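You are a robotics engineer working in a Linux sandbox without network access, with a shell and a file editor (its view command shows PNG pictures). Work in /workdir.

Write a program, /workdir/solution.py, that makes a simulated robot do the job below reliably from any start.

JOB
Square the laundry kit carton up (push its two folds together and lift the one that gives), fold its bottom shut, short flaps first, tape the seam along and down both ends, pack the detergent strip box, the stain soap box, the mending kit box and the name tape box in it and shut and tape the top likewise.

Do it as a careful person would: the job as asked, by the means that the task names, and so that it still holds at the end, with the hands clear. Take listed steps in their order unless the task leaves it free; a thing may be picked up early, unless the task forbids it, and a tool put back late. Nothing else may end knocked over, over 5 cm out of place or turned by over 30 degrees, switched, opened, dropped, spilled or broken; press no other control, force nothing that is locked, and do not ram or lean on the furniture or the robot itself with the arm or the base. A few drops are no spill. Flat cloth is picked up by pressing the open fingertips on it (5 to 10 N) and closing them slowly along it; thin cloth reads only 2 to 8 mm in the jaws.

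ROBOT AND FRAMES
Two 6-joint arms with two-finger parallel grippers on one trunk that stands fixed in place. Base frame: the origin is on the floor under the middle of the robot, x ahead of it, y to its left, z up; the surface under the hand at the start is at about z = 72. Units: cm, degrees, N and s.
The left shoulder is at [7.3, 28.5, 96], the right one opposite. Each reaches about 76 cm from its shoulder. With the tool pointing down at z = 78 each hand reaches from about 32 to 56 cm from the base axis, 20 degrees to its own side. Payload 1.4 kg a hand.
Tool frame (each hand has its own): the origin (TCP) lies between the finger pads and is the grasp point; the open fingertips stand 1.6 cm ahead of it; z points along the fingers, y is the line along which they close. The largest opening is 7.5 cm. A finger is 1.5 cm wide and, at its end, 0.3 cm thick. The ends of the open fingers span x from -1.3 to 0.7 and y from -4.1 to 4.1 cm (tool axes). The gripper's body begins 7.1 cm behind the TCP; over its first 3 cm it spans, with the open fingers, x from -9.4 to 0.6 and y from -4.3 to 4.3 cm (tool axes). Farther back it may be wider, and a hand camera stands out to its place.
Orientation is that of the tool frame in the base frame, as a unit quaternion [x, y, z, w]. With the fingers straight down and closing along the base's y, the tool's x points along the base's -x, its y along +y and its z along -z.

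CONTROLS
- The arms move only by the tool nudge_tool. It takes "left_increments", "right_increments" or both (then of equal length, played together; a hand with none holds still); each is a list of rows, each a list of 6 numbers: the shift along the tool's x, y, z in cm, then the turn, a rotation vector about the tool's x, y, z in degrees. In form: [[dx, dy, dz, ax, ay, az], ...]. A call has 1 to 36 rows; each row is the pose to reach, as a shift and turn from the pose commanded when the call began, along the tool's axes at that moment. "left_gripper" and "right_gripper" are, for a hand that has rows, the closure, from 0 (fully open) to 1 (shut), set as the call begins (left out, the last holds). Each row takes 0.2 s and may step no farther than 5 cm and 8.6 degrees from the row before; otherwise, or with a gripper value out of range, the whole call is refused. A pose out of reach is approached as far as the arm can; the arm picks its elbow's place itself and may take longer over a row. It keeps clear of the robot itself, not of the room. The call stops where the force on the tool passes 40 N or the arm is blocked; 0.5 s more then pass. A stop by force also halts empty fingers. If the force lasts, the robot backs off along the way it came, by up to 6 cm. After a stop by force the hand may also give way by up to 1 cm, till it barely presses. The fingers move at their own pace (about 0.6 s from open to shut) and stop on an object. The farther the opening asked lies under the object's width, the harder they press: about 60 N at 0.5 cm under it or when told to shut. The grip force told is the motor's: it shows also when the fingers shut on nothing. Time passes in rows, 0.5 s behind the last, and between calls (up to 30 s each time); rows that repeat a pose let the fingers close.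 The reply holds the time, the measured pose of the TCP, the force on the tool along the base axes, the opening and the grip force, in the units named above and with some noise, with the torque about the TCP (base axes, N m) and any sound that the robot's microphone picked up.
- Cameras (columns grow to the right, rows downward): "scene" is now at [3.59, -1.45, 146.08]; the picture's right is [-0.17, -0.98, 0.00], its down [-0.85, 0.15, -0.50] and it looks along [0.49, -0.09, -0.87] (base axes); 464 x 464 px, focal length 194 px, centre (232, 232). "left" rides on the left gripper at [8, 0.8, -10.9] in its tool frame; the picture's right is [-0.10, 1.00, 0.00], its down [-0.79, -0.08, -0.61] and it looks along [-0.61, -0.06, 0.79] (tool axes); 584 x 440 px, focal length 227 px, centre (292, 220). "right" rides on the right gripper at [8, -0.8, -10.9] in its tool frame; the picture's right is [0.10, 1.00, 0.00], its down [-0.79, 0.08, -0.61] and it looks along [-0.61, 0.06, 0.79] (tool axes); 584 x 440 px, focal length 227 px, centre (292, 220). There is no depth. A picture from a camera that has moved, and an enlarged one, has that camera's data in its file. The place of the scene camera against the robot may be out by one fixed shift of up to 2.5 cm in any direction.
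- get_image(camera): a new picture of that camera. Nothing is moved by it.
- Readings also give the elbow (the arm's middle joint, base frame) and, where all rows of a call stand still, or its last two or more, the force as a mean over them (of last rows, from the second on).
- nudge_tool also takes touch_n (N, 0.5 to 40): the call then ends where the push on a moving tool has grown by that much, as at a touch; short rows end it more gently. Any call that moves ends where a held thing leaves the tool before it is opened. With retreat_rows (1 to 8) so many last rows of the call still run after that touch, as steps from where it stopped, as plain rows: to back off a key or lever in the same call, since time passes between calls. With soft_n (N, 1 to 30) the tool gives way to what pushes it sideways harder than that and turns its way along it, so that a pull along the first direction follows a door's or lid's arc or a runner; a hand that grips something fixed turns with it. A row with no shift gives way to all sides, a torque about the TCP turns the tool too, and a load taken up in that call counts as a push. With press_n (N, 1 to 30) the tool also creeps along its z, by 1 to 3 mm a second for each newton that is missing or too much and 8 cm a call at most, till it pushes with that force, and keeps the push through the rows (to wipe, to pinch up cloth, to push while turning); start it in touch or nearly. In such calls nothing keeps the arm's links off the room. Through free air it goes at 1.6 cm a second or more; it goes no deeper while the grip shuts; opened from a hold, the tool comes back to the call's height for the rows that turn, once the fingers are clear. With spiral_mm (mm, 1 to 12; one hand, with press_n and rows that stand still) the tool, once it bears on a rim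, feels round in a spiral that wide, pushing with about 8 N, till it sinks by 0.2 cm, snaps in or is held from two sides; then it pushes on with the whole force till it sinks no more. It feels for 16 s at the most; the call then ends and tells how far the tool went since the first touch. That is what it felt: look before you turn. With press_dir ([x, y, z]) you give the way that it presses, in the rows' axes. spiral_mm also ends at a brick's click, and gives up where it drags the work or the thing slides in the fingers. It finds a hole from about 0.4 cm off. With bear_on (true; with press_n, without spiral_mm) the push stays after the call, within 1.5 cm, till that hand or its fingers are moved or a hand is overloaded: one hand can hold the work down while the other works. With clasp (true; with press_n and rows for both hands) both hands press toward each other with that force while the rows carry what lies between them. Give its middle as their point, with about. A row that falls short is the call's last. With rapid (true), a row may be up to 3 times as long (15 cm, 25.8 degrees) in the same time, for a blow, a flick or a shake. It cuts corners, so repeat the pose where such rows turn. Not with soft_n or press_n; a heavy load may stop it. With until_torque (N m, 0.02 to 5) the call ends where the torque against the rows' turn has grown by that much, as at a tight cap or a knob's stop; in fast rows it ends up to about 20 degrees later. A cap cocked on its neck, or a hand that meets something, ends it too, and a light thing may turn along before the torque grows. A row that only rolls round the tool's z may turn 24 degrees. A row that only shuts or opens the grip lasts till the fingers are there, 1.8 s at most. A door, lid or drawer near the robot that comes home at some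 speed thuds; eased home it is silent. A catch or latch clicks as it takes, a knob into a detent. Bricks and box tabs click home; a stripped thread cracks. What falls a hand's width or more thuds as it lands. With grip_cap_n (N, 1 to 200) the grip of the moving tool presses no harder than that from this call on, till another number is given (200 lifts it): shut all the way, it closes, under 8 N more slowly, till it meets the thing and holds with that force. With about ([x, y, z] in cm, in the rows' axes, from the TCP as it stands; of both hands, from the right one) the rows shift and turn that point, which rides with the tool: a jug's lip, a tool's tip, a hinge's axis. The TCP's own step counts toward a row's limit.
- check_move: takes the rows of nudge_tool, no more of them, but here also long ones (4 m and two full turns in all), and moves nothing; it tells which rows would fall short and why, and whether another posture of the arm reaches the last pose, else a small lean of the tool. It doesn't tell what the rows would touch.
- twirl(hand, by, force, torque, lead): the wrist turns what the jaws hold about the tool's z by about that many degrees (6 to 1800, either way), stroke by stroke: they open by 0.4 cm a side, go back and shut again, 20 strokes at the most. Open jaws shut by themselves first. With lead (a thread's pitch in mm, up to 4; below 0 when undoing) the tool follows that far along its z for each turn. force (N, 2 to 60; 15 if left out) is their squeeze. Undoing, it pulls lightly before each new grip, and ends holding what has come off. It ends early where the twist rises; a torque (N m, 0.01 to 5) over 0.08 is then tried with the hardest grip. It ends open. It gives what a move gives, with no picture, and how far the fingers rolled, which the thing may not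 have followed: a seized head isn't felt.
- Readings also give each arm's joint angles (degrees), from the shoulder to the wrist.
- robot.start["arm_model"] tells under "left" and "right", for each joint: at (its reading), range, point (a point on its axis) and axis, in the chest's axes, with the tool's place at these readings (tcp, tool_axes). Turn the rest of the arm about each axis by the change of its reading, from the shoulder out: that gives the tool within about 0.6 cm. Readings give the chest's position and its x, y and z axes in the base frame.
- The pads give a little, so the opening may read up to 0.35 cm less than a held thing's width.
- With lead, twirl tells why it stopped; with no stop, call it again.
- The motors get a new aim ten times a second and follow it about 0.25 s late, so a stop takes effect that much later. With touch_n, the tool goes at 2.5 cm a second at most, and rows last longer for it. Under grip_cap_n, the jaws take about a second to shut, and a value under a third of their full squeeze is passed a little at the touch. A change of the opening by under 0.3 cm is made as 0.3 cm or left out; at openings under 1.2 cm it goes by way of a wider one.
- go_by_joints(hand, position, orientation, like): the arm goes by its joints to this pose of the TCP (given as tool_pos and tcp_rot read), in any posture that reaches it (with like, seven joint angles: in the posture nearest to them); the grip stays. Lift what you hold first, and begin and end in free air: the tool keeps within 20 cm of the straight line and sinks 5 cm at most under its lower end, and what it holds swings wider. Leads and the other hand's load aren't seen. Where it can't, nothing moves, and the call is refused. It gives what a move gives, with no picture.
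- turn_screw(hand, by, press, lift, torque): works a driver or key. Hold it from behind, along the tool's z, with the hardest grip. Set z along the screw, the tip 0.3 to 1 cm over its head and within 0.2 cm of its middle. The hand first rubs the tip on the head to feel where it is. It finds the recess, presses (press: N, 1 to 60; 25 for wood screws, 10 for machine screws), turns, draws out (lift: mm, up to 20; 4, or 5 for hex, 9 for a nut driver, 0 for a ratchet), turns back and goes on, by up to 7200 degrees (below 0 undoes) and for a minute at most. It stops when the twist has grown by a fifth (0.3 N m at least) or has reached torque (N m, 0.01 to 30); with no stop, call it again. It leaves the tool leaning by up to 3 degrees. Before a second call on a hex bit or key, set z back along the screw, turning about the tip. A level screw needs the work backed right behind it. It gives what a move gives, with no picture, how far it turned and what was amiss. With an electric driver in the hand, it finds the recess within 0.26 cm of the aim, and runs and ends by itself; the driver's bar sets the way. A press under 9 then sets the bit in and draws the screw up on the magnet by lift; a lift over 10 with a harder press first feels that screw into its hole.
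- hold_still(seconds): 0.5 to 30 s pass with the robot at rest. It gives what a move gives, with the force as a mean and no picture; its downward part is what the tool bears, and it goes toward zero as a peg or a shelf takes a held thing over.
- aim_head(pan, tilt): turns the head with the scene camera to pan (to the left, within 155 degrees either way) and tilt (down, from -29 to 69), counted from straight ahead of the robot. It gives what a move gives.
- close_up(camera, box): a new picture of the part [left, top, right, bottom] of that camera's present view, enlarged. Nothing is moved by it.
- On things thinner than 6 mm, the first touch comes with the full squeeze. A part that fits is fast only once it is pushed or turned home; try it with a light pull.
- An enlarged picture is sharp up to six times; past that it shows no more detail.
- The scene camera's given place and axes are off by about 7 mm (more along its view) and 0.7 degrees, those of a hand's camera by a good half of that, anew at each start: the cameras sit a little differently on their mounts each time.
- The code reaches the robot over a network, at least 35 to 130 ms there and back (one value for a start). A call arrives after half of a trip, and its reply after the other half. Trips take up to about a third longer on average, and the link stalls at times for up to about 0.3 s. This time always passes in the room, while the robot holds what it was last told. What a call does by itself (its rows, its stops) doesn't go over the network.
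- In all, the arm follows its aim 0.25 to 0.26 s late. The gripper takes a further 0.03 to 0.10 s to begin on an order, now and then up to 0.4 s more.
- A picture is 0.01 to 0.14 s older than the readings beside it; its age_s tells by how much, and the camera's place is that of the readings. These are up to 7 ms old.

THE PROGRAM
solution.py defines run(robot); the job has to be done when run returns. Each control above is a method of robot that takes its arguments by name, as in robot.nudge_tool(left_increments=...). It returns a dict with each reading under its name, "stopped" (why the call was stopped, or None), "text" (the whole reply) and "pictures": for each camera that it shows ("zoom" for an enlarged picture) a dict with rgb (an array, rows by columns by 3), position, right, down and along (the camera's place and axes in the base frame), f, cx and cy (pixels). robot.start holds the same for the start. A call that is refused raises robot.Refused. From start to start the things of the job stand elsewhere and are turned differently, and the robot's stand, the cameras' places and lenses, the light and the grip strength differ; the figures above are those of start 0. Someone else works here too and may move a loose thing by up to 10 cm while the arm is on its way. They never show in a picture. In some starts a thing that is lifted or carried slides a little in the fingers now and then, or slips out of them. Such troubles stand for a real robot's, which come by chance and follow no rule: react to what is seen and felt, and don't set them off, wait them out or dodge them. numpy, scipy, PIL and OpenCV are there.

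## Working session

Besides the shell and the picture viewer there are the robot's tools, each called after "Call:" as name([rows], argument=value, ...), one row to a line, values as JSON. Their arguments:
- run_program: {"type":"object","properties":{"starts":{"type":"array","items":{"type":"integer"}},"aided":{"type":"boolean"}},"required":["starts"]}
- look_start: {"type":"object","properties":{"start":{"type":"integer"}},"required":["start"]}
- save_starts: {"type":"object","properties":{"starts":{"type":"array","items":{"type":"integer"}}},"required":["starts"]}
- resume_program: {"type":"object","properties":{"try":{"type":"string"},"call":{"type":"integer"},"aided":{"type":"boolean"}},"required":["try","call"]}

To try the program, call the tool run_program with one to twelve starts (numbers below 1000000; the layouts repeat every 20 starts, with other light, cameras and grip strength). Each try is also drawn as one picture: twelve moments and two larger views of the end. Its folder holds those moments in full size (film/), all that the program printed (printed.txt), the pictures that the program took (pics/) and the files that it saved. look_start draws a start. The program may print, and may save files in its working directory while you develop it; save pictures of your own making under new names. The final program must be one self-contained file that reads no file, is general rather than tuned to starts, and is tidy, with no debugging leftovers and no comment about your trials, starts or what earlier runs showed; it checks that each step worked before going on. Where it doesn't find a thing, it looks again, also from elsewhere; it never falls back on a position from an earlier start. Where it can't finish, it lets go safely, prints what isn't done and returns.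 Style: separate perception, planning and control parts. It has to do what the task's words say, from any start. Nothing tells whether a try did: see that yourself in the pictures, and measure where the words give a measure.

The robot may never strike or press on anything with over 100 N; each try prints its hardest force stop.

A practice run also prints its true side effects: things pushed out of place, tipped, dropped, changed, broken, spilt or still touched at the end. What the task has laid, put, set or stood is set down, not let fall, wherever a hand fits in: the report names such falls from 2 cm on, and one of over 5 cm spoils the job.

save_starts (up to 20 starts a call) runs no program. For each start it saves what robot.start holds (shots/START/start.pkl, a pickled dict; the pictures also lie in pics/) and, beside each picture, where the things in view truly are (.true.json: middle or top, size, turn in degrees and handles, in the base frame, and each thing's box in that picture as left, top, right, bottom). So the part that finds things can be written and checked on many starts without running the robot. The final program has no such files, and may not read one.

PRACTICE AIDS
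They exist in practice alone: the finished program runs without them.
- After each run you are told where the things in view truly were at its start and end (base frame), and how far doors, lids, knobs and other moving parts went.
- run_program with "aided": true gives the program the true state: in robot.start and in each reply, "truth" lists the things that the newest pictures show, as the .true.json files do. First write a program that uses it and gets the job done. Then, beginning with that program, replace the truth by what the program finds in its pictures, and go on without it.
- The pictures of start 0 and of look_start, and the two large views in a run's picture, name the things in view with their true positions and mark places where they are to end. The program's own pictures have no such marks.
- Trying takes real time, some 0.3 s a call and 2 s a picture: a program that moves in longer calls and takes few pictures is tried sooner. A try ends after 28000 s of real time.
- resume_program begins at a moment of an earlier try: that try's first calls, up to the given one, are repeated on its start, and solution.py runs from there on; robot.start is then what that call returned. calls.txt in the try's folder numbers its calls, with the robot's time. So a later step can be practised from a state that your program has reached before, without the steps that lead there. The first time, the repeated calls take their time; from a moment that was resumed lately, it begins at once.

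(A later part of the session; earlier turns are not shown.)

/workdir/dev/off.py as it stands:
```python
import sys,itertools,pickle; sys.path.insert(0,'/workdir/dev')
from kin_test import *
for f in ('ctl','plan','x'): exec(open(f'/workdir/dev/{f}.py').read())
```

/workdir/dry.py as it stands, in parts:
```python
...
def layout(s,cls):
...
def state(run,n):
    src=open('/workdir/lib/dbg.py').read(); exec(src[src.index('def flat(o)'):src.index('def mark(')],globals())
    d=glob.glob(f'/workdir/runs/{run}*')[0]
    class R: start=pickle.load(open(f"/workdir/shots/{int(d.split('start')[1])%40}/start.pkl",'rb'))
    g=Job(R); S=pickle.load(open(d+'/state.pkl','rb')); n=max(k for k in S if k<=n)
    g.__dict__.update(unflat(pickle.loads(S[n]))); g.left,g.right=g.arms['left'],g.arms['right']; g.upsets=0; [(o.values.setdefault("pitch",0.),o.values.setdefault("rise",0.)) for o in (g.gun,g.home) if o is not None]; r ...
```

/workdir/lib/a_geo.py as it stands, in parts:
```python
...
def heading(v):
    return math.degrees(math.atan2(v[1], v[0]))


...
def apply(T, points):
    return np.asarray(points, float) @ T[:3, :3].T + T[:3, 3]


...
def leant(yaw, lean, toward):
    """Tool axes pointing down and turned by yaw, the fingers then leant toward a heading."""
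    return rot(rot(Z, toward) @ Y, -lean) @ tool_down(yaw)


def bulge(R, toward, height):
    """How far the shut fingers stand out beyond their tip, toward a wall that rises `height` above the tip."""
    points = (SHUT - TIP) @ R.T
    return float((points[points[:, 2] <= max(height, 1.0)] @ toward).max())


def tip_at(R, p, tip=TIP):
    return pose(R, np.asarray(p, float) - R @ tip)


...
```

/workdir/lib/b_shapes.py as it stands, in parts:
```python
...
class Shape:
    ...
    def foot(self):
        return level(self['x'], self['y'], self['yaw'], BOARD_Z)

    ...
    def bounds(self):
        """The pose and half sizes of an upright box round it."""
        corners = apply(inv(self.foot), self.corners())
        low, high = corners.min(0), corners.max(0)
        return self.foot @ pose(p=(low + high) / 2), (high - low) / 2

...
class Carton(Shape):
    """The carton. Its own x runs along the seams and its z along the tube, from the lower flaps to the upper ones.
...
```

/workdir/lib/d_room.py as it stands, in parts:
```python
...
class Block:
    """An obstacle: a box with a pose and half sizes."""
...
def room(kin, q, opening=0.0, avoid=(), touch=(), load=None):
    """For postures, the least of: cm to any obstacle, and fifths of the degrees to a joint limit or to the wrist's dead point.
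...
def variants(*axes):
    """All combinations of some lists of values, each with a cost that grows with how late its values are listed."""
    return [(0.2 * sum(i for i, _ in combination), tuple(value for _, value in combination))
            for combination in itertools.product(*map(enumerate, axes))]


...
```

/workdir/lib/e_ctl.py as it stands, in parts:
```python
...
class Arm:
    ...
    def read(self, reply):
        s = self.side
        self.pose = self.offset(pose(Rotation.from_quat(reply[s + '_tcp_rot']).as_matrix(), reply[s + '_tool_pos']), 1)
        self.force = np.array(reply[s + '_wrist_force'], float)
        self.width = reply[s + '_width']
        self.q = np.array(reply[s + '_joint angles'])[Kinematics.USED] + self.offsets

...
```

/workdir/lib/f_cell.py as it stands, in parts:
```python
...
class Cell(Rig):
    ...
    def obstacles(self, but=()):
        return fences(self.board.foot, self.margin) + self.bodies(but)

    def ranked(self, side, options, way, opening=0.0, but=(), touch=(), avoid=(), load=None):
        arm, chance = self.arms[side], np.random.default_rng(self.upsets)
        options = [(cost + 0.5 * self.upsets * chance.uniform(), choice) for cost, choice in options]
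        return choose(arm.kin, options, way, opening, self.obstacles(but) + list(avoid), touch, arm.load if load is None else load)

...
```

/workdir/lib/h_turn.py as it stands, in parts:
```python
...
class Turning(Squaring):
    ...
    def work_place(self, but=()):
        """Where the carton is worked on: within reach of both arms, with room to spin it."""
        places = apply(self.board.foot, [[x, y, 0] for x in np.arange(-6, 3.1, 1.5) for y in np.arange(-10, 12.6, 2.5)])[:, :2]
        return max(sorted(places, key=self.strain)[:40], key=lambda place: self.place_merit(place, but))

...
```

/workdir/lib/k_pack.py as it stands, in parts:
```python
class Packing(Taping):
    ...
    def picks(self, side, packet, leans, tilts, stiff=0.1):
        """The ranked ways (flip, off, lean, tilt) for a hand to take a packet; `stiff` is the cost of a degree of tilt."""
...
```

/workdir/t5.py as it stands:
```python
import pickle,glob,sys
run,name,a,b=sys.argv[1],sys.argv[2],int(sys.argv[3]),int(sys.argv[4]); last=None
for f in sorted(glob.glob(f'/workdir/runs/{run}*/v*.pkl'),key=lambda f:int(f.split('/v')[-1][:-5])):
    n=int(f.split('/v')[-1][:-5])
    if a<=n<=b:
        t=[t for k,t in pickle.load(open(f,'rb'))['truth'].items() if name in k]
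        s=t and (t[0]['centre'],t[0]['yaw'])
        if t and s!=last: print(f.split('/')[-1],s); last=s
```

```bash
cd /workdir; grep -v "^  edge\|^  push\|^  hold" runs/139_start41/log.txt | cut -c1-220 | tail -n +71 | head -40; ls -d runs/*start1 runs/*start21; cat > t4.py <<'EOF'
exec(open('/workdir/dry.py').read())
# which layouts have packets with no picks at all
for s in range(20):
    g=layout(s,Job); g.carton=Carton(*g.work_place(),-20,'upright'); out=[]
    for n,p in g.packets.items():
        best=max(max(o[1] for o in g.picks(side,p,range(-12,48,6),(0,8,-8),0.05)) for side in g.arms)
        out.append(f"{n[:4]} {p['x']:.0f},{p['y']:.0f}/{p['yaw']:.0f}:{best:.1f}")
    print(s,*out)
EOF
timeout 500 python3 t4.py
```

```text
  shove name  left 1.0 [-0.6  1.7  0. ] 3 [-18.  45. 180.] 32.2 30.8
  stroke [-0.1  0.1  0.6] [ 1. -0.  0.]
#613 L p=18.3,26.2,73.3 c=18.3,26.2,73.3 F=5,-1,13 Bb=90 Bt=-19 Fb=90 Ft=-19 Lb=90 Lt=-30 Rt=-30  STOP in row 4 (left hand): the force on the tool passed its limit a
[ 2.3  1.3 -0.4] [ 5. -1. 13.]
  pack name  -3.3 (0, 1.3, -6, -7)
  shove name  left 0.1 [-0.6  1.7  0. ] 3 [-22.  45. 180.] 31.8 30.7
#620 L p=17.5,24.3,79.3 c=17.5,24.3,79.3 F=1,1,-2  STOP ow 5: the arm would meet the robot's body; short by 1.2 cm and q=[ 14.  42. 119.  64.  80.  -7.]
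#624 L p=16.7,24.6,80.3 c=16.7,24.6,80.3 F=1,0,0  STOP ow 2: the arm would meet the robot's body; short by 1.0 cm and q=[ 14.  38. 122.  64.  80. -10.]
#626 L p=16.7,24.5,80.4 c=16.7,24.5,80.4 F=1,0,-1  STOP ow 1: the arm would meet the robot's body; short by 1.1 cm and q=[ 14.  38. 122.  64.  79. -10.]
#629 L p=16.9,24.4,79.3 c=16.9,24.4,79.3 F=-1,0,0  STOP ow 4: the arm would meet the robot's body; short by 0.4 cm and q=[ 14.  39. 122.  62.  79. -11.]
#633 L p=16.7,24.5,81.0 c=16.7,24.5,81.0 F=-0,-0,1  STOP ow 2: the arm would meet the robot's body; short by 1.6 cm and q=[ 15.  37. 122.  65.  79. -12.]
#635 L p=16.7,24.5,81.0 c=16.7,24.5,81.0 F=-0,1,1  STOP ow 1: the arm would meet the robot's body; short by 1.4 cm and q=[ 15.  37. 122.  65.  79. -12.]
the left arm is blocked; trying again
  pack name  -3.5 (0, 1.3, -6, -7)
  shove name  left 0.1 [-0.6  1.7  0. ] 3 [-22.  45. 180.] 32.1 30.8
#650 L p=17.8,24.2,79.4 c=17.8,24.2,79.4 F=0,1,0  STOP ow 2: the arm would meet the robot's body; short by 1.4 cm and q=[ 14.  39. 120.  62.  78. -13.]
#654 L p=16.7,24.7,79.9 c=16.7,24.7,79.9 F=0,0,1  STOP ow 2: the arm would meet the robot's body; short by 0.6 cm and q=[ 14.  39. 122.  63.  79. -12.]
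#658 L p=16.7,24.7,82.6 c=16.7,24.7,82.6 F=1,-1,0  STOP ow 1: the arm would meet the robot's body; short by 1.1 cm and q=[ 14.  34. 122.  68.  80. -12.]
#662 L p=16.7,24.6,80.0 c=16.7,24.6,80.0 F=-0,0,1  STOP ow 4: the arm would meet the robot's body; short by 0.8 cm and q=[ 15.  38. 122.  63.  80. -11.]
the left arm is blocked; trying again
  pack name  -3.4 (0, 1.3, -6, -7)
  shove name  left 0.2 [0.  1.7 0. ] 3 [-24.  45. 180.] 31.9 31.6
#676 L p=17.9,24.0,79.3 c=17.9,24.0,79.3 F=-0,-1,1  STOP ow 2: the arm would meet the robot's body; short by 1.3 cm and q=[ 15.  40. 120.  63.  78. -14.]
#680 L p=16.8,24.1,79.7 c=16.8,24.1,79.7 F=-1,0,1  STOP ow 2: the arm would meet the robot's body; short by 0.3 cm and q=[ 16.  39. 121.  63.  78. -13.]
#684 L p=16.7,24.1,80.2 c=16.7,24.1,80.2 F=0,-1,0  STOP ow 2: the arm would meet the robot's body; short by 0.7 cm and q=[ 16.  38. 122.  64.  78. -12.]
#686 L p=16.6,24.1,80.2 c=16.6,24.1,80.2 F=0,1,0  STOP ow 1: the arm would meet the robot's body; short by 1.4 cm and q=[ 16.  38. 122.  64.  79. -12.]
  stroke [ 0.1 -0.1  0.5] [ 1.  0. -0.]
#696 L p=17.8,25.1,73.4 c=17.8,25.1,73.4 F=4,-2,16  STOP in row 4 (left hand): the force on the tool passed its limit a
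[ 2.2  1.6 -0.3] [ 4. -2. 16.]
  pack name  -5.2 (0, 0, 12, 0)
  shove name  left 0.1 [0.  1.7 0. ] 3 [ 17.  45. 180.] 32.1 31.7
#703 L p=17.0,22.9,79.6 c=17.0,22.9,79.6 F=2,-1,-0  STOP ow 7: the arm would meet the robot's body; short by 0.5 cm and q=[ 13.  40. 121.  63.  80.  17.]
#707 L p=16.7,23.0,81.4 c=16.7,23.0,81.4 F=1,0,0  STOP ow 2: the arm would meet the robot's body; short by 2.1 cm and q=[ 13.  37. 122.  66.  80.  20.]
#709 L p=16.7,22.9,81.7 c=16.7,22.9,81.7 F=1,-1,-2  STOP ow 1: the arm would meet the robot's body; short by 0.9 cm and q=[ 13.  36. 122.  66.  80.  20.]
#712 L p=16.7,23.2,79.8 c=16.7,23.2,79.8 F=-1,0,1  STOP ow 4: the arm would meet the robot's body; short by 0.9 cm and q=[ 12.  38. 124.  62.  81.  24.]
#714 L p=16.7,23.1,80.9 c=16.7,23.1,80.9 F=0,-0,-1  STOP ow 2: the arm would meet the robot's body; short by 1.7 cm and q=[ 12.  35. 124.  64.  81.  24.]
#717 L p=16.7,23.1,79.5 c=16.7,23.1,79.5 F=-0,-0,1  STOP ow 4: the arm would meet the robot's body; short by 0.8 cm and q=[ 12.  39. 123.  62.  81.  25.]
#719 L p=16.8,23.2,82.1 c=16.8,23.2,82.1 F=-0,-0,-1  STOP ow 2: the arm would meet the robot's body; short by 0.3 cm and q=[ 12.  33. 123.  67.  81.  25.]
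the left arm is blocked; trying again
  pack name  -5.2 (0, 0, 12, 0)
runs/002_start1
runs/068_start21
runs/070_start21
runs/071_start21
runs/072_start21
runs/075_start21
runs/076_start21
runs/077_start21
runs/080_start21
runs/085_start21
runs/094_start21
runs/095_start21
runs/096_start21
runs/098_start21
runs/099_start21
runs/100_start21
runs/101_start21
runs/102_start21
runs/103_start21
runs/104_start21
runs/105_start21
runs/120_start21
runs/138_start1
runs/140_start21
0 dete 51,-18/-47:-0.1 stai 59,-6/102:1.9 mend 44,-6/53:2.4 name 51,6/61:4.0
1 dete 42,12/-155:4.0 stai 27,26/-90:1.4 mend 30,15/-103:2.9 name 20,25/100:-1.0
2 dete 55,23/0:3.0 stai 40,17/-84:2.5 mend 31,20/-87:3.0 name 33,32/-91:4.0
3 dete 54,16/46:2.7 stai 42,18/-93:1.7 mend 34,16/-87:1.3 name 32,25/-21:3.6
4 dete 51,9/100:4.0 stai 48,23/-94:3.6 mend 32,14/153:4.0 name 29,23/175:1.7
5 dete 53,10/-53:4.0 stai 39,24/49:3.7 mend 34,12/-85:1.8 name 27,14/-91:1.6
6 dete 47,16/88:4.0 stai 36,23/-13:2.1 mend 32,13/-88:4.0 name 35,5/179:1.8
7 dete 54,18/18:3.7 stai 40,17/-65:2.6 mend 32,20/-89:1.5 name 24,22/-95:1.4
8 dete 55,12/163:4.0 stai 46,27/-52:4.0 mend 38,15/-89:4.0 name 35,7/1:2.3
9 dete 61,-19/-7:0.0 stai 56,2/-75:3.3 mend 41,-4/131:0.3 name 45,4/-138:3.9
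10 dete 59,-16/22:0.8 stai 67,-7/148:-99.0 mend 49,-1/-131:0.8 name 45,6/-137:1.8
11 dete 44,14/75:4.0 stai 36,26/18:3.8 mend 31,14/-86:3.4 name 24,8/-93:1.2
12 dete 50,9/51:3.6 stai 32,20/-87:3.0 mend 44,24/5:4.0 name 24,15/-93:1.7
13 dete 50,16/104:2.6 stai 34,26/-167:3.9 mend 31,14/-88:1.8 name 23,17/-94:1.3
14 dete 60,24/161:2.0 stai 32,38/-4:2.2 mend 46,36/179:4.0 name 28,28/-93:4.0
15 dete 54,18/149:3.5 stai 41,11/173:4.0 mend 31,12/-70:1.8 name 24,18/-93:2.0
16 dete 51,13/-179:3.3 stai 45,23/128:4.0 mend 30,25/115:3.7 name 30,13/-91:4.0
17 dete 48,25/145:3.7 stai 37,30/-92:1.7 mend 29,28/-86:1.2 name 24,39/78:2.3
18 dete 48,25/122:4.0 stai 35,25/117:2.9 mend 35,36/173:2.7 name 28,27/-94:1.8
19 dete 55,28/-47:1.5 stai 40,27/95:2.2 mend 32,29/-89:1.6 name 24,31/-95:1.2
```

```bash
cd /workdir; for r in 138_start1 120_start21 105_start21; do echo == $r; grep -A6 "pack name" runs/$r/log.txt 2>/dev/null| cut -c1-160 | head -14; done; sed -n 100,134p lib/a_geo.py; grep -n "class Packet" -A32 lib/b_shapes.py
```

```text
== 138_start1
== 120_start21
  pack name  -0.8 (0, 1.3, 12, -7)
#556 L p=20.2,24.9,79.7 c=20.2,24.9,79.7 F=0,-1,0 w=5.58 Bb=90 Bt=-18 Fb=90 Ft=-19 Lb=92 Lt=-28 Rt=-29  STOP row 12: the arm would meet the robot's body; short 
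#560 L p=19.4,25.0,80.1 c=19.4,25.0,80.1 F=1,1,-0 w=5.58  STOP ow 3: the arm would meet the robot's body; short by 0.8 cm and q=[ 30.  14. 137.  50.  88. -47.]
#564 L p=19.5,24.9,83.2 c=19.5,24.9,83.2 F=1,-0,-0 w=5.58  STOP ow 1: the arm would meet the robot's body; short by 1.1 cm and q=[ 30.   9. 134.  58.  88. -48.]
#566 L p=19.5,24.9,83.7 c=19.5,24.9,83.7 F=-0,0,-1 w=5.58  STOP ow 1: the arm would meet the robot's body; short by 1.0 cm and q=[ 30.   8. 133.  59.  88. -48.]
#573 L p=19.4,25.1,78.0 c=19.4,25.1,78.0 F=-1,0,-0 w=5.58  STOP ow 2: the arm would meet the robot's body; short by 0.9 cm and q=[ 31.  17. 139.  44.  88. -50.]
the name tape box was not gripped; trying again
  pack name  -0.8 (0, 0, 6, -7)
#590 L p=20.0,23.7,80.9 c=20.0,23.7,80.9 F=1,0,-0 w=5.58  STOP row 27: the arm would meet the robot's body; short by 0.3 cm a q=[ 16.  10. 136.  55.  96.  79.]
#598 L p=19.3,25.3,79.3 c=19.3,25.3,79.3 F=0,-0,-0 w=5.58  STOP ow 1: the arm would meet the robot's body; short by 1.0 cm and q=[ 16.   6. 144.  52.  99. 116.]
the name tape box was not gripped; trying again
  pack name  -0.6 (180, 0, 0, -7)
#615 L p=20.2,25.4,80.2 c=20.2,25.4,80.2 F=1,-1,-0 w=5.58  STOP ow 5: the arm would meet the robot's body; short by 1.2 cm and q=[ 27.  17. 134.  52.  87. -52.]
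#619 L p=19.5,25.2,80.1 c=19.5,25.2,80.1 F=0,-0,0 w=5.58  STOP ow 3: the arm would meet the robot's body; short by 0.8 cm and q=[ 30.  14. 137.  50.  88. -51.]
== 105_start21
  pack name  -0.7 (0, 1.3, 12, -7)
#495 L p=20.1,25.1,79.7 c=20.1,25.1,79.7 F=1,0,-0 w=5.58 Lt=-27 Rb=90  STOP row 14: the arm would meet the robot's body; short by 0.4 cm a q=[ 25.  22. 130.  54
  pack name  3.8 (0, -1.3, 6, 0)
  confirm name tape box 0.71 0.71 [0. 0.] 3
  stow [-1.3  6.  13.   2.2] depth -0.2
  inside 2.6 0.2 7.4 2.1
#531 1050s pack 32,-4,78/-27 | 32,-3/-27 90,-27,-20,-30,-18 
#595 1234s <lambd 34,-10,78/-21 Bt=53 Ft=53 Lb=90 Lt=100 Rb=90 Rt=89 | 34,-9/-20 90,90,52,90,53 
  tape 34 -9 -58 3.5 [ 34. -39.  31.]
TIP = np.array([-0.3, 0, 1.6])
OPEN = 7.5
FINGER = np.array([[-0.3, 0.2, 1.1, 0.5], [-0.5, 0.5, -1.2, 1.0], [-2.6, 0.7, -2.8, 1.0], [-0.6, 0.9, -4.2, 1.3],
                   [-5.0, 1.0, -5.3, 1.3], [-8.3, 1.2, -7.2, 1.4], [-0.6, 1.2, -6.8, 1.4]])
PALM = np.array([[-1.8, 2.2, -8.8, 2.3], [-1.8, -2.2, -8.8, 2.3], [-7.0, 2.2, -8.8, 2.3], [-7.0, -2.2, -8.8, 2.3],
                 [-4.4, 0, -12.5, 3.2], [-4.4, 0, -17.0, 3.6], [1.5, 0, -12.6, 1.0], [5.0, 0, -12.4, 1.0],
                 [8.7, 0, -12.0, 1.7]])
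SHUT = np.vstack([np.linspace([x0, y0 * side, 1.6], [x1, y1 * side, -7.1], 18)
                  for side in (1, -1) for x0, x1, y0, y1 in ((0.7, 0.6, 0.3, 2.0), (-1.0, -9.4, 0.3, 2.8))])
FINGER_ENDS = 8
HAND_BALLS = 2 * len(FINGER) + len(PALM)


def hand_balls(opening):
    """Balls (x, y, z, radius) that fill the hand, the fingers' ends first."""
    finger = FINGER + [0, opening / 2, 0, 0]
    return np.vstack([np.stack([finger, finger * [1, -1, 1, 1]], 1).reshape(-1, 4), PALM])


def limbs(balls):
    """An arm's balls in convex groups; the first three are what its own camera sees of it."""
    return [balls[0:14:2], balls[1:14:2], balls[14:20], balls[20:23], balls[[19, 23, 24, 25]], balls[25:30], balls[29:32]]


def placed(T, balls):
    centres = balls[:, :3] @ np.swapaxes(T[..., :3, :3], -1, -2) + T[..., None, :3, 3]
    return np.concatenate([centres, np.broadcast_to(balls[:, 3:], centres.shape[:-1] + (1,))], -1)


def tool_down(yaw=0.0, lean=0.0, tilt=0.0):
    """Tool axes pointing down, the fingers leant forward and tilted to the left, then turned by yaw."""
    return rot(Z, yaw) @ rot(X, tilt) @ rot(Y, 180 - lean)


def leant(yaw, lean, toward):
112:class Packet(Shape):
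113-    """One of the small boxes; x runs along it, and `up` tells which of its length, width and height points up."""
114-    SPACING = 0.6
115-    KINDS = {'detergent strip box': ((12.0, 5.5, 2.8), 'teal'), 'stain soap box': ((8.5, 5.2, 3.0), 'yellow'),
116-             'mending kit box': ((8.0, 5.0, 2.2), 'red'), 'name tape box': ((9.0, 3.4, 2.4), 'blue')}
117-
118-    def __init__(self, x, y, yaw, name, up=2):
119-        super().__init__(x, y, yaw)
120-        size, colour = self.KINDS[name]
121-        self.name, self.up, self.half, self.COLOURS = name, up, np.append(np.delete(size, up), size[up]) / 2, (colour,)
122-
123-    def parts(self):
124-        return shifted(self.foot, Z * self.half[2])[None], self.half[None]
125-
126-
127-class Gun(Shape):
128-    """The tape gun, placed by its roll. Its own x points from the handle to the roller and its z away from its steel plate.
129-
130-    `up` is the direction, along its own axes, that points up; it belongs on its plate, but may come to rest otherwise.
131-    `pitch` and `rise` tell how it lies where it overhangs the board."""
132-    name, COLOURS = 'tape gun', ('red', 'amber')
133-    SPACING, SHINY = 0.8, (3, 4)
134-    STANCES = FLAT, FLIPPED, ON_BACK, ON_BELLY, ON_NOSE = (0, 0, 1), (0, 0, -1), (0.375, -0.927, 0), (0.115, 0.993, 0), (-0.76, -0.65, 0)
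135-    MIDDLE = 2.9
136-    ROLLER = np.array([10.7, -6.0, MIDDLE])
137-    HANDLE = np.array([-12.35, -2.6, MIDDLE])
138-    HULL = np.vstack([HANDLE + CORNERS * [6.4, 1.15, 1.3]] +
139-                     [[[x + r * cos(a), y + r * sin(a), z] for a in range(0, 360, 15) for z in (0, 5.5)]
140-                      for x, y, r in ((0, 0, 5.45), (*ROLLER[:2], 1.2))])
141-    BALLS = np.array([[-17.5, -2.6, 2.9, 1.7], [-14, -2.6, 2.9, 1.7], [-10.5, -2.6, 2.9, 1.7], [-6, -3.5, 1, 2.2],
142-                      [10.7, -6, 1.5, 1.6], [10.7, -6, 4.3, 1.6], [5, -4, 1.2, 2.5], [5, -4, 4.3, 2.0], [9.5, -3, 2.9, 2]] +
143-                     [[3 * cos(a), 3 * sin(a), 2.9, 3.4] for a in range(0, 360, 60)])
144-
```

```bash
cd /workdir; python3 t5.py 139_start41 "name tape box" 587 720 | head -30; cat > t4.py <<'EOF'
exec(open('/workdir/dry.py').read())
g=state('139_start41',587); p=g.packets['name tape box']; print(p.values)
arm=g.left
gyr,edges=p.edges(); body=Block(*p.bounds())
for point,normal,top in edges[::2]:
    az=heading(apply(p.foot,point)[:2]-arm.kin.base); n=p.foot[:3,:3]@normal
    def way(yaw,lean,toward):
        R=leant(yaw,lean,toward); depth=min(.75*top,1.6); behind=bulge(R,n,depth)
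        steps=(0,-1.3,top+4),(0,-1.3,top),(0,behind+1.6,top+1.2),(0,behind+1.6,top-depth),(3,behind,top-depth)
        return [tip_at(R,apply(p.foot,point-normal*(out-s)+up*Z)) for s,out,up in steps]
    r=g.ranked('left',variants(az+np.array([0,45,-45,90,-90]),(10,22,34,45,55),(az,az-45,180)),way,but=[p],touch=[body])[0]
    R=leant(*r[2])
    print(point.round(1),n.round(1),round(r[1],1),np.round(r[2]),round(bulge(R,n,1.0),1),round(bulge(R,n,1.6),1),round(bulge(R,n,2.6),1), room(arm.kin,r[3],0,g.obstacles([p]),[body]).round(1))
EOF
timeout 500 python3 t4.py
```

```text
v587l.pkl ([19.8, 24.6, 74.1], 100.0)
v603l.pkl ([18.2, 24.0, 74.1], 120.0)
v617l.pkl ([17.3, 23.3, 74.1], 124.0)
v700l.pkl ([16.6, 22.5, 74.1], 120.0)
{'x': np.float64(19.35792733052125), 'y': np.float64(25.28672919744923), 'yaw': np.float64(-78.17506083726106)}
[-4.5  1.4 -0. ] [ 0.2 -1.   0. ] 1.0 [ -0.  22. 180.] 1.5 2.1 2.9 [2.2 2.2 1.4 1.  1.5]
[-4.5  1.  -0. ] [ 0.2 -1.   0. ] 1.0 [ -1.  22. 180.] 1.6 2.1 3.0 [1.8 1.8 1.3 1.  1.4]
[-4.5  0.5 -0. ] [ 0.2 -1.   0. ] 0.9 [ -1.  22. 180.] 1.6 2.1 3.0 [1.3 1.3 0.9 1.  1.3]
[-4.5  0.  -0. ] [ 0.2 -1.   0. ] 0.5 [ -2.  22. 180.] 1.6 2.2 3.0 [0.9 0.9 0.5 0.6 0.8]
[-4.5 -0.5  0. ] [ 0.2 -1.   0. ] 0.0 [ -2.  22. 180.] 1.6 2.2 3.1 [0.4 0.4 0.  0.2 0.4]
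[-4.5 -1.   0. ] [ 0.2 -1.   0. ] -0.4 [ -3.  22. 180.] 1.6 2.2 3.1 [-0.  -0.  -0.4 -0.2 -0.1]
[-4.5 -1.4  0. ] [ 0.2 -1.   0. ] -0.8 [ -3.  22. 180.] 1.7 2.3 3.2 [-0.5 -0.5 -0.8 -0.6 -0.5]
[ 4.5 -1.2  0. ] [-0.2  1.   0. ] 1.3 [  9.  22. 180.] 0.7 0.8 1.1 [1.3 2.1 2.6 1.4 1.3]
[ 4.5 -0.7  0. ] [-0.2  1.   0. ] 1.9 [ 11.  34. 180.] 1.1 1.3 1.9 [1.9 3.  3.2 3.2 3.1]
[ 4.5 -0.2  0. ] [-0.2  1.   0. ] 2.3 [ 12.  34. 180.] 1.1 1.5 2.1 [2.3 3.4 3.6 3.2 3.2]
[4.5 0.2 0. ] [-0.2  1.   0. ] 2.7 [ 13.  34. 180.] 1.1 1.6 2.2 [2.7 3.8 4.  3.2 3.2]
[4.5 0.7 0. ] [-0.2  1.   0. ] 3.1 [ 14.  34. 180.] 1.2 1.7 2.3 [3.1 4.1 4.4 3.2 3.2]
[4.5 1.2 0. ] [-0.2  1.   0. ] 3.2 [ 15.  34. 180.] 1.3 1.7 2.5 [3.5 4.4 4.7 3.2 3.2]
[-3.8 -1.7 -0. ] [1.  0.2 0. ] -5.0 [38. 10. -7.] 1.2 1.6 2.4 [-3.3 -4.  -4.6 -5.  -3.9]
[-2.5 -1.7 -0. ] [1.  0.2 0. ] -5.0 [ 32.  10. -13.] 1.2 1.6 2.5 [-2.6 -3.3 -4.6 -5.  -3.2]
[-1.3 -1.7 -0. ] [1.  0.2 0. ] -5.0 [ 26.  10. -19.] 1.2 1.6 2.5 [-1.9 -2.6 -4.6 -5.  -2.5]
[-0.  -1.7 -0. ] [1.  0.2 0. ] -4.8 [ 21.  10. -69.] 1.5 2.0 2.9 [-1.7 -1.7 -4.3 -4.8 -1.7]
[ 1.3 -1.7  0. ] [1.  0.2 0. ] -4.3 [ 17.  10. -73.] 1.6 2.1 3.0 [-1.1 -1.1 -4.3 -4.3 -1.2]
[ 2.5 -1.7  0. ] [1.  0.2 0. ] -3.9 [ 13.  10. 180.] 1.9 3.0 4.2 [ 1.6  1.8 -3.9 -3.7  0.3]
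[ 3.8 -1.7  0. ] [1.  0.2 0. ] -3.4 [ 10.  10. 180.] 1.9 3.0 4.2 [ 2.1  1.9 -3.4 -3.1  0.3]
[3.2 1.7 0. ] [-1.  -0.2  0. ] 2.5 [ 20.  34. 180.] 0.9 0.9 0.9 [2.5 3.5 6.  3.3 3.3]
[1.9 1.7 0. ] [-1.  -0.2  0. ] 2.1 [-22.  34. 180.] 0.8 0.8 0.8 [2.1 3.  5.9 3.3 2.8]
[0.6 1.7 0. ] [-1.  -0.2  0. ] 2.0 [-18.  34. 180.] 0.8 0.8 0.8 [2.  3.  5.9 3.2 2.9]
[-0.6  1.7  0. ] [-1.  -0.2  0. ] 2.0 [-14.  34. 180.] 0.9 0.9 0.9 [2.  3.1 5.9 3.2 2.9]
[-1.9  1.7  0. ] [-1.  -0.2  0. ] 2.0 [-10.  34. 180.] 0.9 0.9 0.9 [2.  3.1 5.5 3.2 2.7]
[-3.1  1.7  0. ] [-1.  -0.2  0. ] 2.0 [ -5.  34. 180.] 0.9 0.9 0.9 [2.  3.2 4.5 3.2 2.5]
```

```bash
cd /workdir; cut -c1-170 runs/139_start20/log.txt | head -40; echo; for r in 139_start29 139_start30; do echo == $r; grep "shove\|bring" runs/$r/log.txt | cut -c1-150 | head -24; done; ls -d runs/13[0-9]_start{0,20,40}
```

```text
#25 62s begin | 28,-27/41 2,0,0,0,0 
  shove carto right 2.8 [ 13.  -12.8   0. ] 6.5 [ 3. 34.  3.] 19.4 15.4
  stroke [-0.   0.  -0.4] [-1.  0.  4.]
[ 0.1 -0.  -0. ] [ 1. -1. -1.]
  bring [-3.4  0.1  0. ] 12 (np.float64(-3.007382131894317), (0, 10, 22), (25, -7))
  shove carto right 3.2 [ 13.  -12.8   0. ] 4.5 [56. 34. 11.] 16.9 16.0
  stroke [-0.  -0.  -0.4] [-0.  0.  1.]
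[-0.   0.1 -0.1] [ 1. -1. -1.]
  bring [-4.9 -0.5  0. ] 20 (np.float64(-2.7965609340221906), (0, 10, 13), (25, -7))
  shove carto right 1.4 [-18.6  -8.9   0. ] 6.5 [ 47.  10. 180.] 16.1 11.6
  stroke [ 0.1 -0.1 -0.8] [0. 1. 3.]
[ 0.1 -0.  -0.2] [ 1. -1. -1.]
  bring [-7.1  0.3  0. ] 38 (np.float64(-1.947935451933402), (0, 0, 13), (0, -7))
  shove carto right 2.6 [-18.6  -3.6   0. ] 2.5 [ 55.  22. 180.] 15.1 14.7
  stroke [ 0.1 -0.1 -0.8] [ 2. -0.  2.]
[ 0.2  0.2 -0.3] [ 0. -1.  1.]
  bring [-8.2  1.1  0. ] 43 (np.float64(-1.2388959070912111), (0, 0, 22), (0, -7))
  shove carto right 0.1 [-18.6   5.4  -0. ] 2.5 [  1.  34. 180.] 15.4 15.1
#89 R p=16.4,-36.9,79.0 c=16.4,-36.9,79.0 F=0,-0,0 Lw=2  STOP ow 8: the arm would meet the robot's body; short by 1.2 cm and q=[-20.  29. 130.  54.  94. -23.]
  stroke [ 0.2 -0.2 -0.5] [ 1.  1. -0.]
[-0.   0.3 -0.3] [ 4. -4.  5.]
#102 R p=14.0,-37.7,76.1 c=14.0,-37.7,76.1 F=1,0,-1 Lw=2  STOP ow 4: the arm would meet the robot's body; short by 1.0 cm and q=[-22.  33. 136.  44.  99. -19.]
  bring [-10.9   2.6   0. ] 42 (np.float64(-1.6782422202157672), (0, 0, 13), (-25, -7))
  shove carto right 3.9 [ 18.6 -10.7   0. ] 2.5 [45. 10. 45.] 16.9 16.6
  stroke [ 0.1 -0.1 -0.7] [0. 0. 2.]
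[-0.  -0.4  0.1] [1. 1. 0.]
  bring [-10.3   0.6   0. ] 36 (np.float64(-3.552169429161852), (0, 0, 13), (12, -7))
  relay mendi right 3.3 (180, 1.3, 0, -8) [ 38. -35.  30.]
  relay deter right 4.9 (0, 0, 12, 0) [ 54. -22.  60.]
#156 338s clear_ | 21,-20/77 2,0,0,0,0 
  folds -3.6 (0, 0, 13) (12, -7)
Stopped: the hands have no room at the folds. Not done: square the carton up; stand it on its top flaps; fold the bottom shut; tape the bottom; turn the carton over; pack

== 139_start29
  shove carto right 2.0 [-18.6  -8.9   0. ] 4.5 [ 49.  10. 180.] 13.4 7.4
  bring [-2.   2.2  0. ] 12 (np.float64(-0.807776426697447), (0, 10, 22), (0, -7))
  shove carto right 3.1 [-18.6  -7.1   0. ] 6.5 [-80.  10.  10.] 8.8 3.6
  bring [-2.   2.2  0. ] 12 (np.float64(-0.8077762401050592), (0, 10, 22), (0, -7))
  shove carto right 3.1 [-18.6  -7.1   0. ] 6.5 [-80.  10.  10.] 8.8 3.7
  bring [-2.   2.2  0. ] 12 (np.float64(-0.8077766504208512), (0, 10, 22), (0, -7))
  shove carto right 3.1 [-18.6  -7.1   0. ] 6.5 [-80.  10.  10.] 8.7 3.7
  bring [-2.   2.2  0. ] 12 (np.float64(-0.8077795708844235), (0, 10, 22), (0, -7))
  shove carto right 3.1 [-18.6  -7.1   0. ] 6.5 [-80.  10.  10.] 8.7 3.7
  bring [-2.   2.2  0. ] 12 (np.float64(-0.8077762557219927), (0, 10, 22), (0, -7))
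  shove carto right 3.1 [-18.6  -7.1   0. ] 6.5 [-80.  10.  10.] 8.8 3.7
  bring [-2.   2.2  0. ] 12 (np.float64(-0.8077778494740528), (0, 10, 22), (0, -7))
  shove carto right 3.1 [-18.6  -7.1   0. ] 6.5 [-80.  10.  10.] 8.8 3.7
  bring [-2.   2.2  0. ] 12 (np.float64(-0.8077756486289076), (0, 10, 22), (0, -7))
  shove carto right 3.1 [-18.6  -7.1   0. ] 6.5 [-80.  10.  10.] 8.8 3.7
  bring [-2.   2.3  0. ] 12 (np.float64(-0.8077746087902142), (0, 10, 22), (0, -7))
  shove carto right 3.1 [-18.6  -7.1   0. ] 6.5 [-80.  10.  10.] 8.7 3.7
  bring [-2.   2.2  0. ] 12 (np.float64(-0.8077788113898408), (0, 10, 22), (0, -7))
  shove carto right 3.1 [-18.6  -7.1   0. ] 6.5 [-80.  10.  10.] 8.7 3.7
  bring [-2.   2.2  0. ] 12 (np.float64(-0.8077762911555653), (0, 10, 22), (0, -7))
  shove carto right 3.1 [-18.6  -7.1   0. ] 6.5 [-80.  10.  10.] 8.7 3.7
  bring [-2.   2.2  0. ] 12 (np.float64(-0.8077734597981021), (0, 10, 22), (0, -7))
  shove carto right 3.1 [-18.6  -7.1   0. ] 6.5 [-80.  10.  10.] 8.7 3.7
  bring [-2.   2.2  0. ] 12 (np.float64(-0.807771626501139), (0, 10, 22), (0, -7))
== 139_start30
  shove carto right 2.2 [-18.6 -10.7   0. ] 4.5 [-86.  10. -41.] 13.4 7.6
  bring [-1.3  1.3  0. ] 0 (np.float64(-1.8121392660027995), (0, 30, 22), (12, -7))
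  shove carto right 2.5 [-18.6 -10.7   0. ] 2.5 [ 49.  10. 180.] 13.4 10.1
  bring [-1.5  1.8  0. ] 6 (np.float64(-0.8090173453293545), (0, 20, 22), (0, -7))
  shove carto right 2.2 [-18.6  -8.9   0. ] 6.5 [-82.  10. -37.] 10.9 3.0
  bring [-1.4  2.5  0. ] 9 (np.float64(-0.8089031302101148), (0, 20, 22), (0, -7))
  shove carto right 2.6 [-18.6  -8.9   0. ] 6.5 [ 55.  10. -35.] 9.3 2.3
  bring [-3.7  3.7  0. ] 28 (np.float64(1.4069478559692419), (0, 10, 13), (-25, -7))
  shove carto right 2.9 [-18.6   1.8  -0. ] 2.5 [ 16.  22. 180.] 6.3 5.7
  bring [-4.1  5.7  0. ] 26 (np.float64(2.004196875069808), (0, 10, 13), (-25, -7))
  shove stain left 2.1 [-3.6  2.6  0. ] 6 [-74.  55. -29.] 28.2 24.6
  shove stain right 2.4 [-3.6  2.6  0. ] 6 [68. 55. 23.] 27.6 23.9
  shove stain right 2.2 [-3.6  2.6  0. ] 6 [68. 55. 23.] 28.5 24.9
  shove stain left 2.5 [-3.   2.6  0. ] 6 [ 60.  55. -30.] 28.8 25.5
runs/130_start20
runs/134_start20
runs/137_start20
runs/139_start20ls: cannot access 'runs/13[0-9]_start0': No such file or directory
ls: cannot access 'runs/13[0-9]_start40': No such file or directory
```

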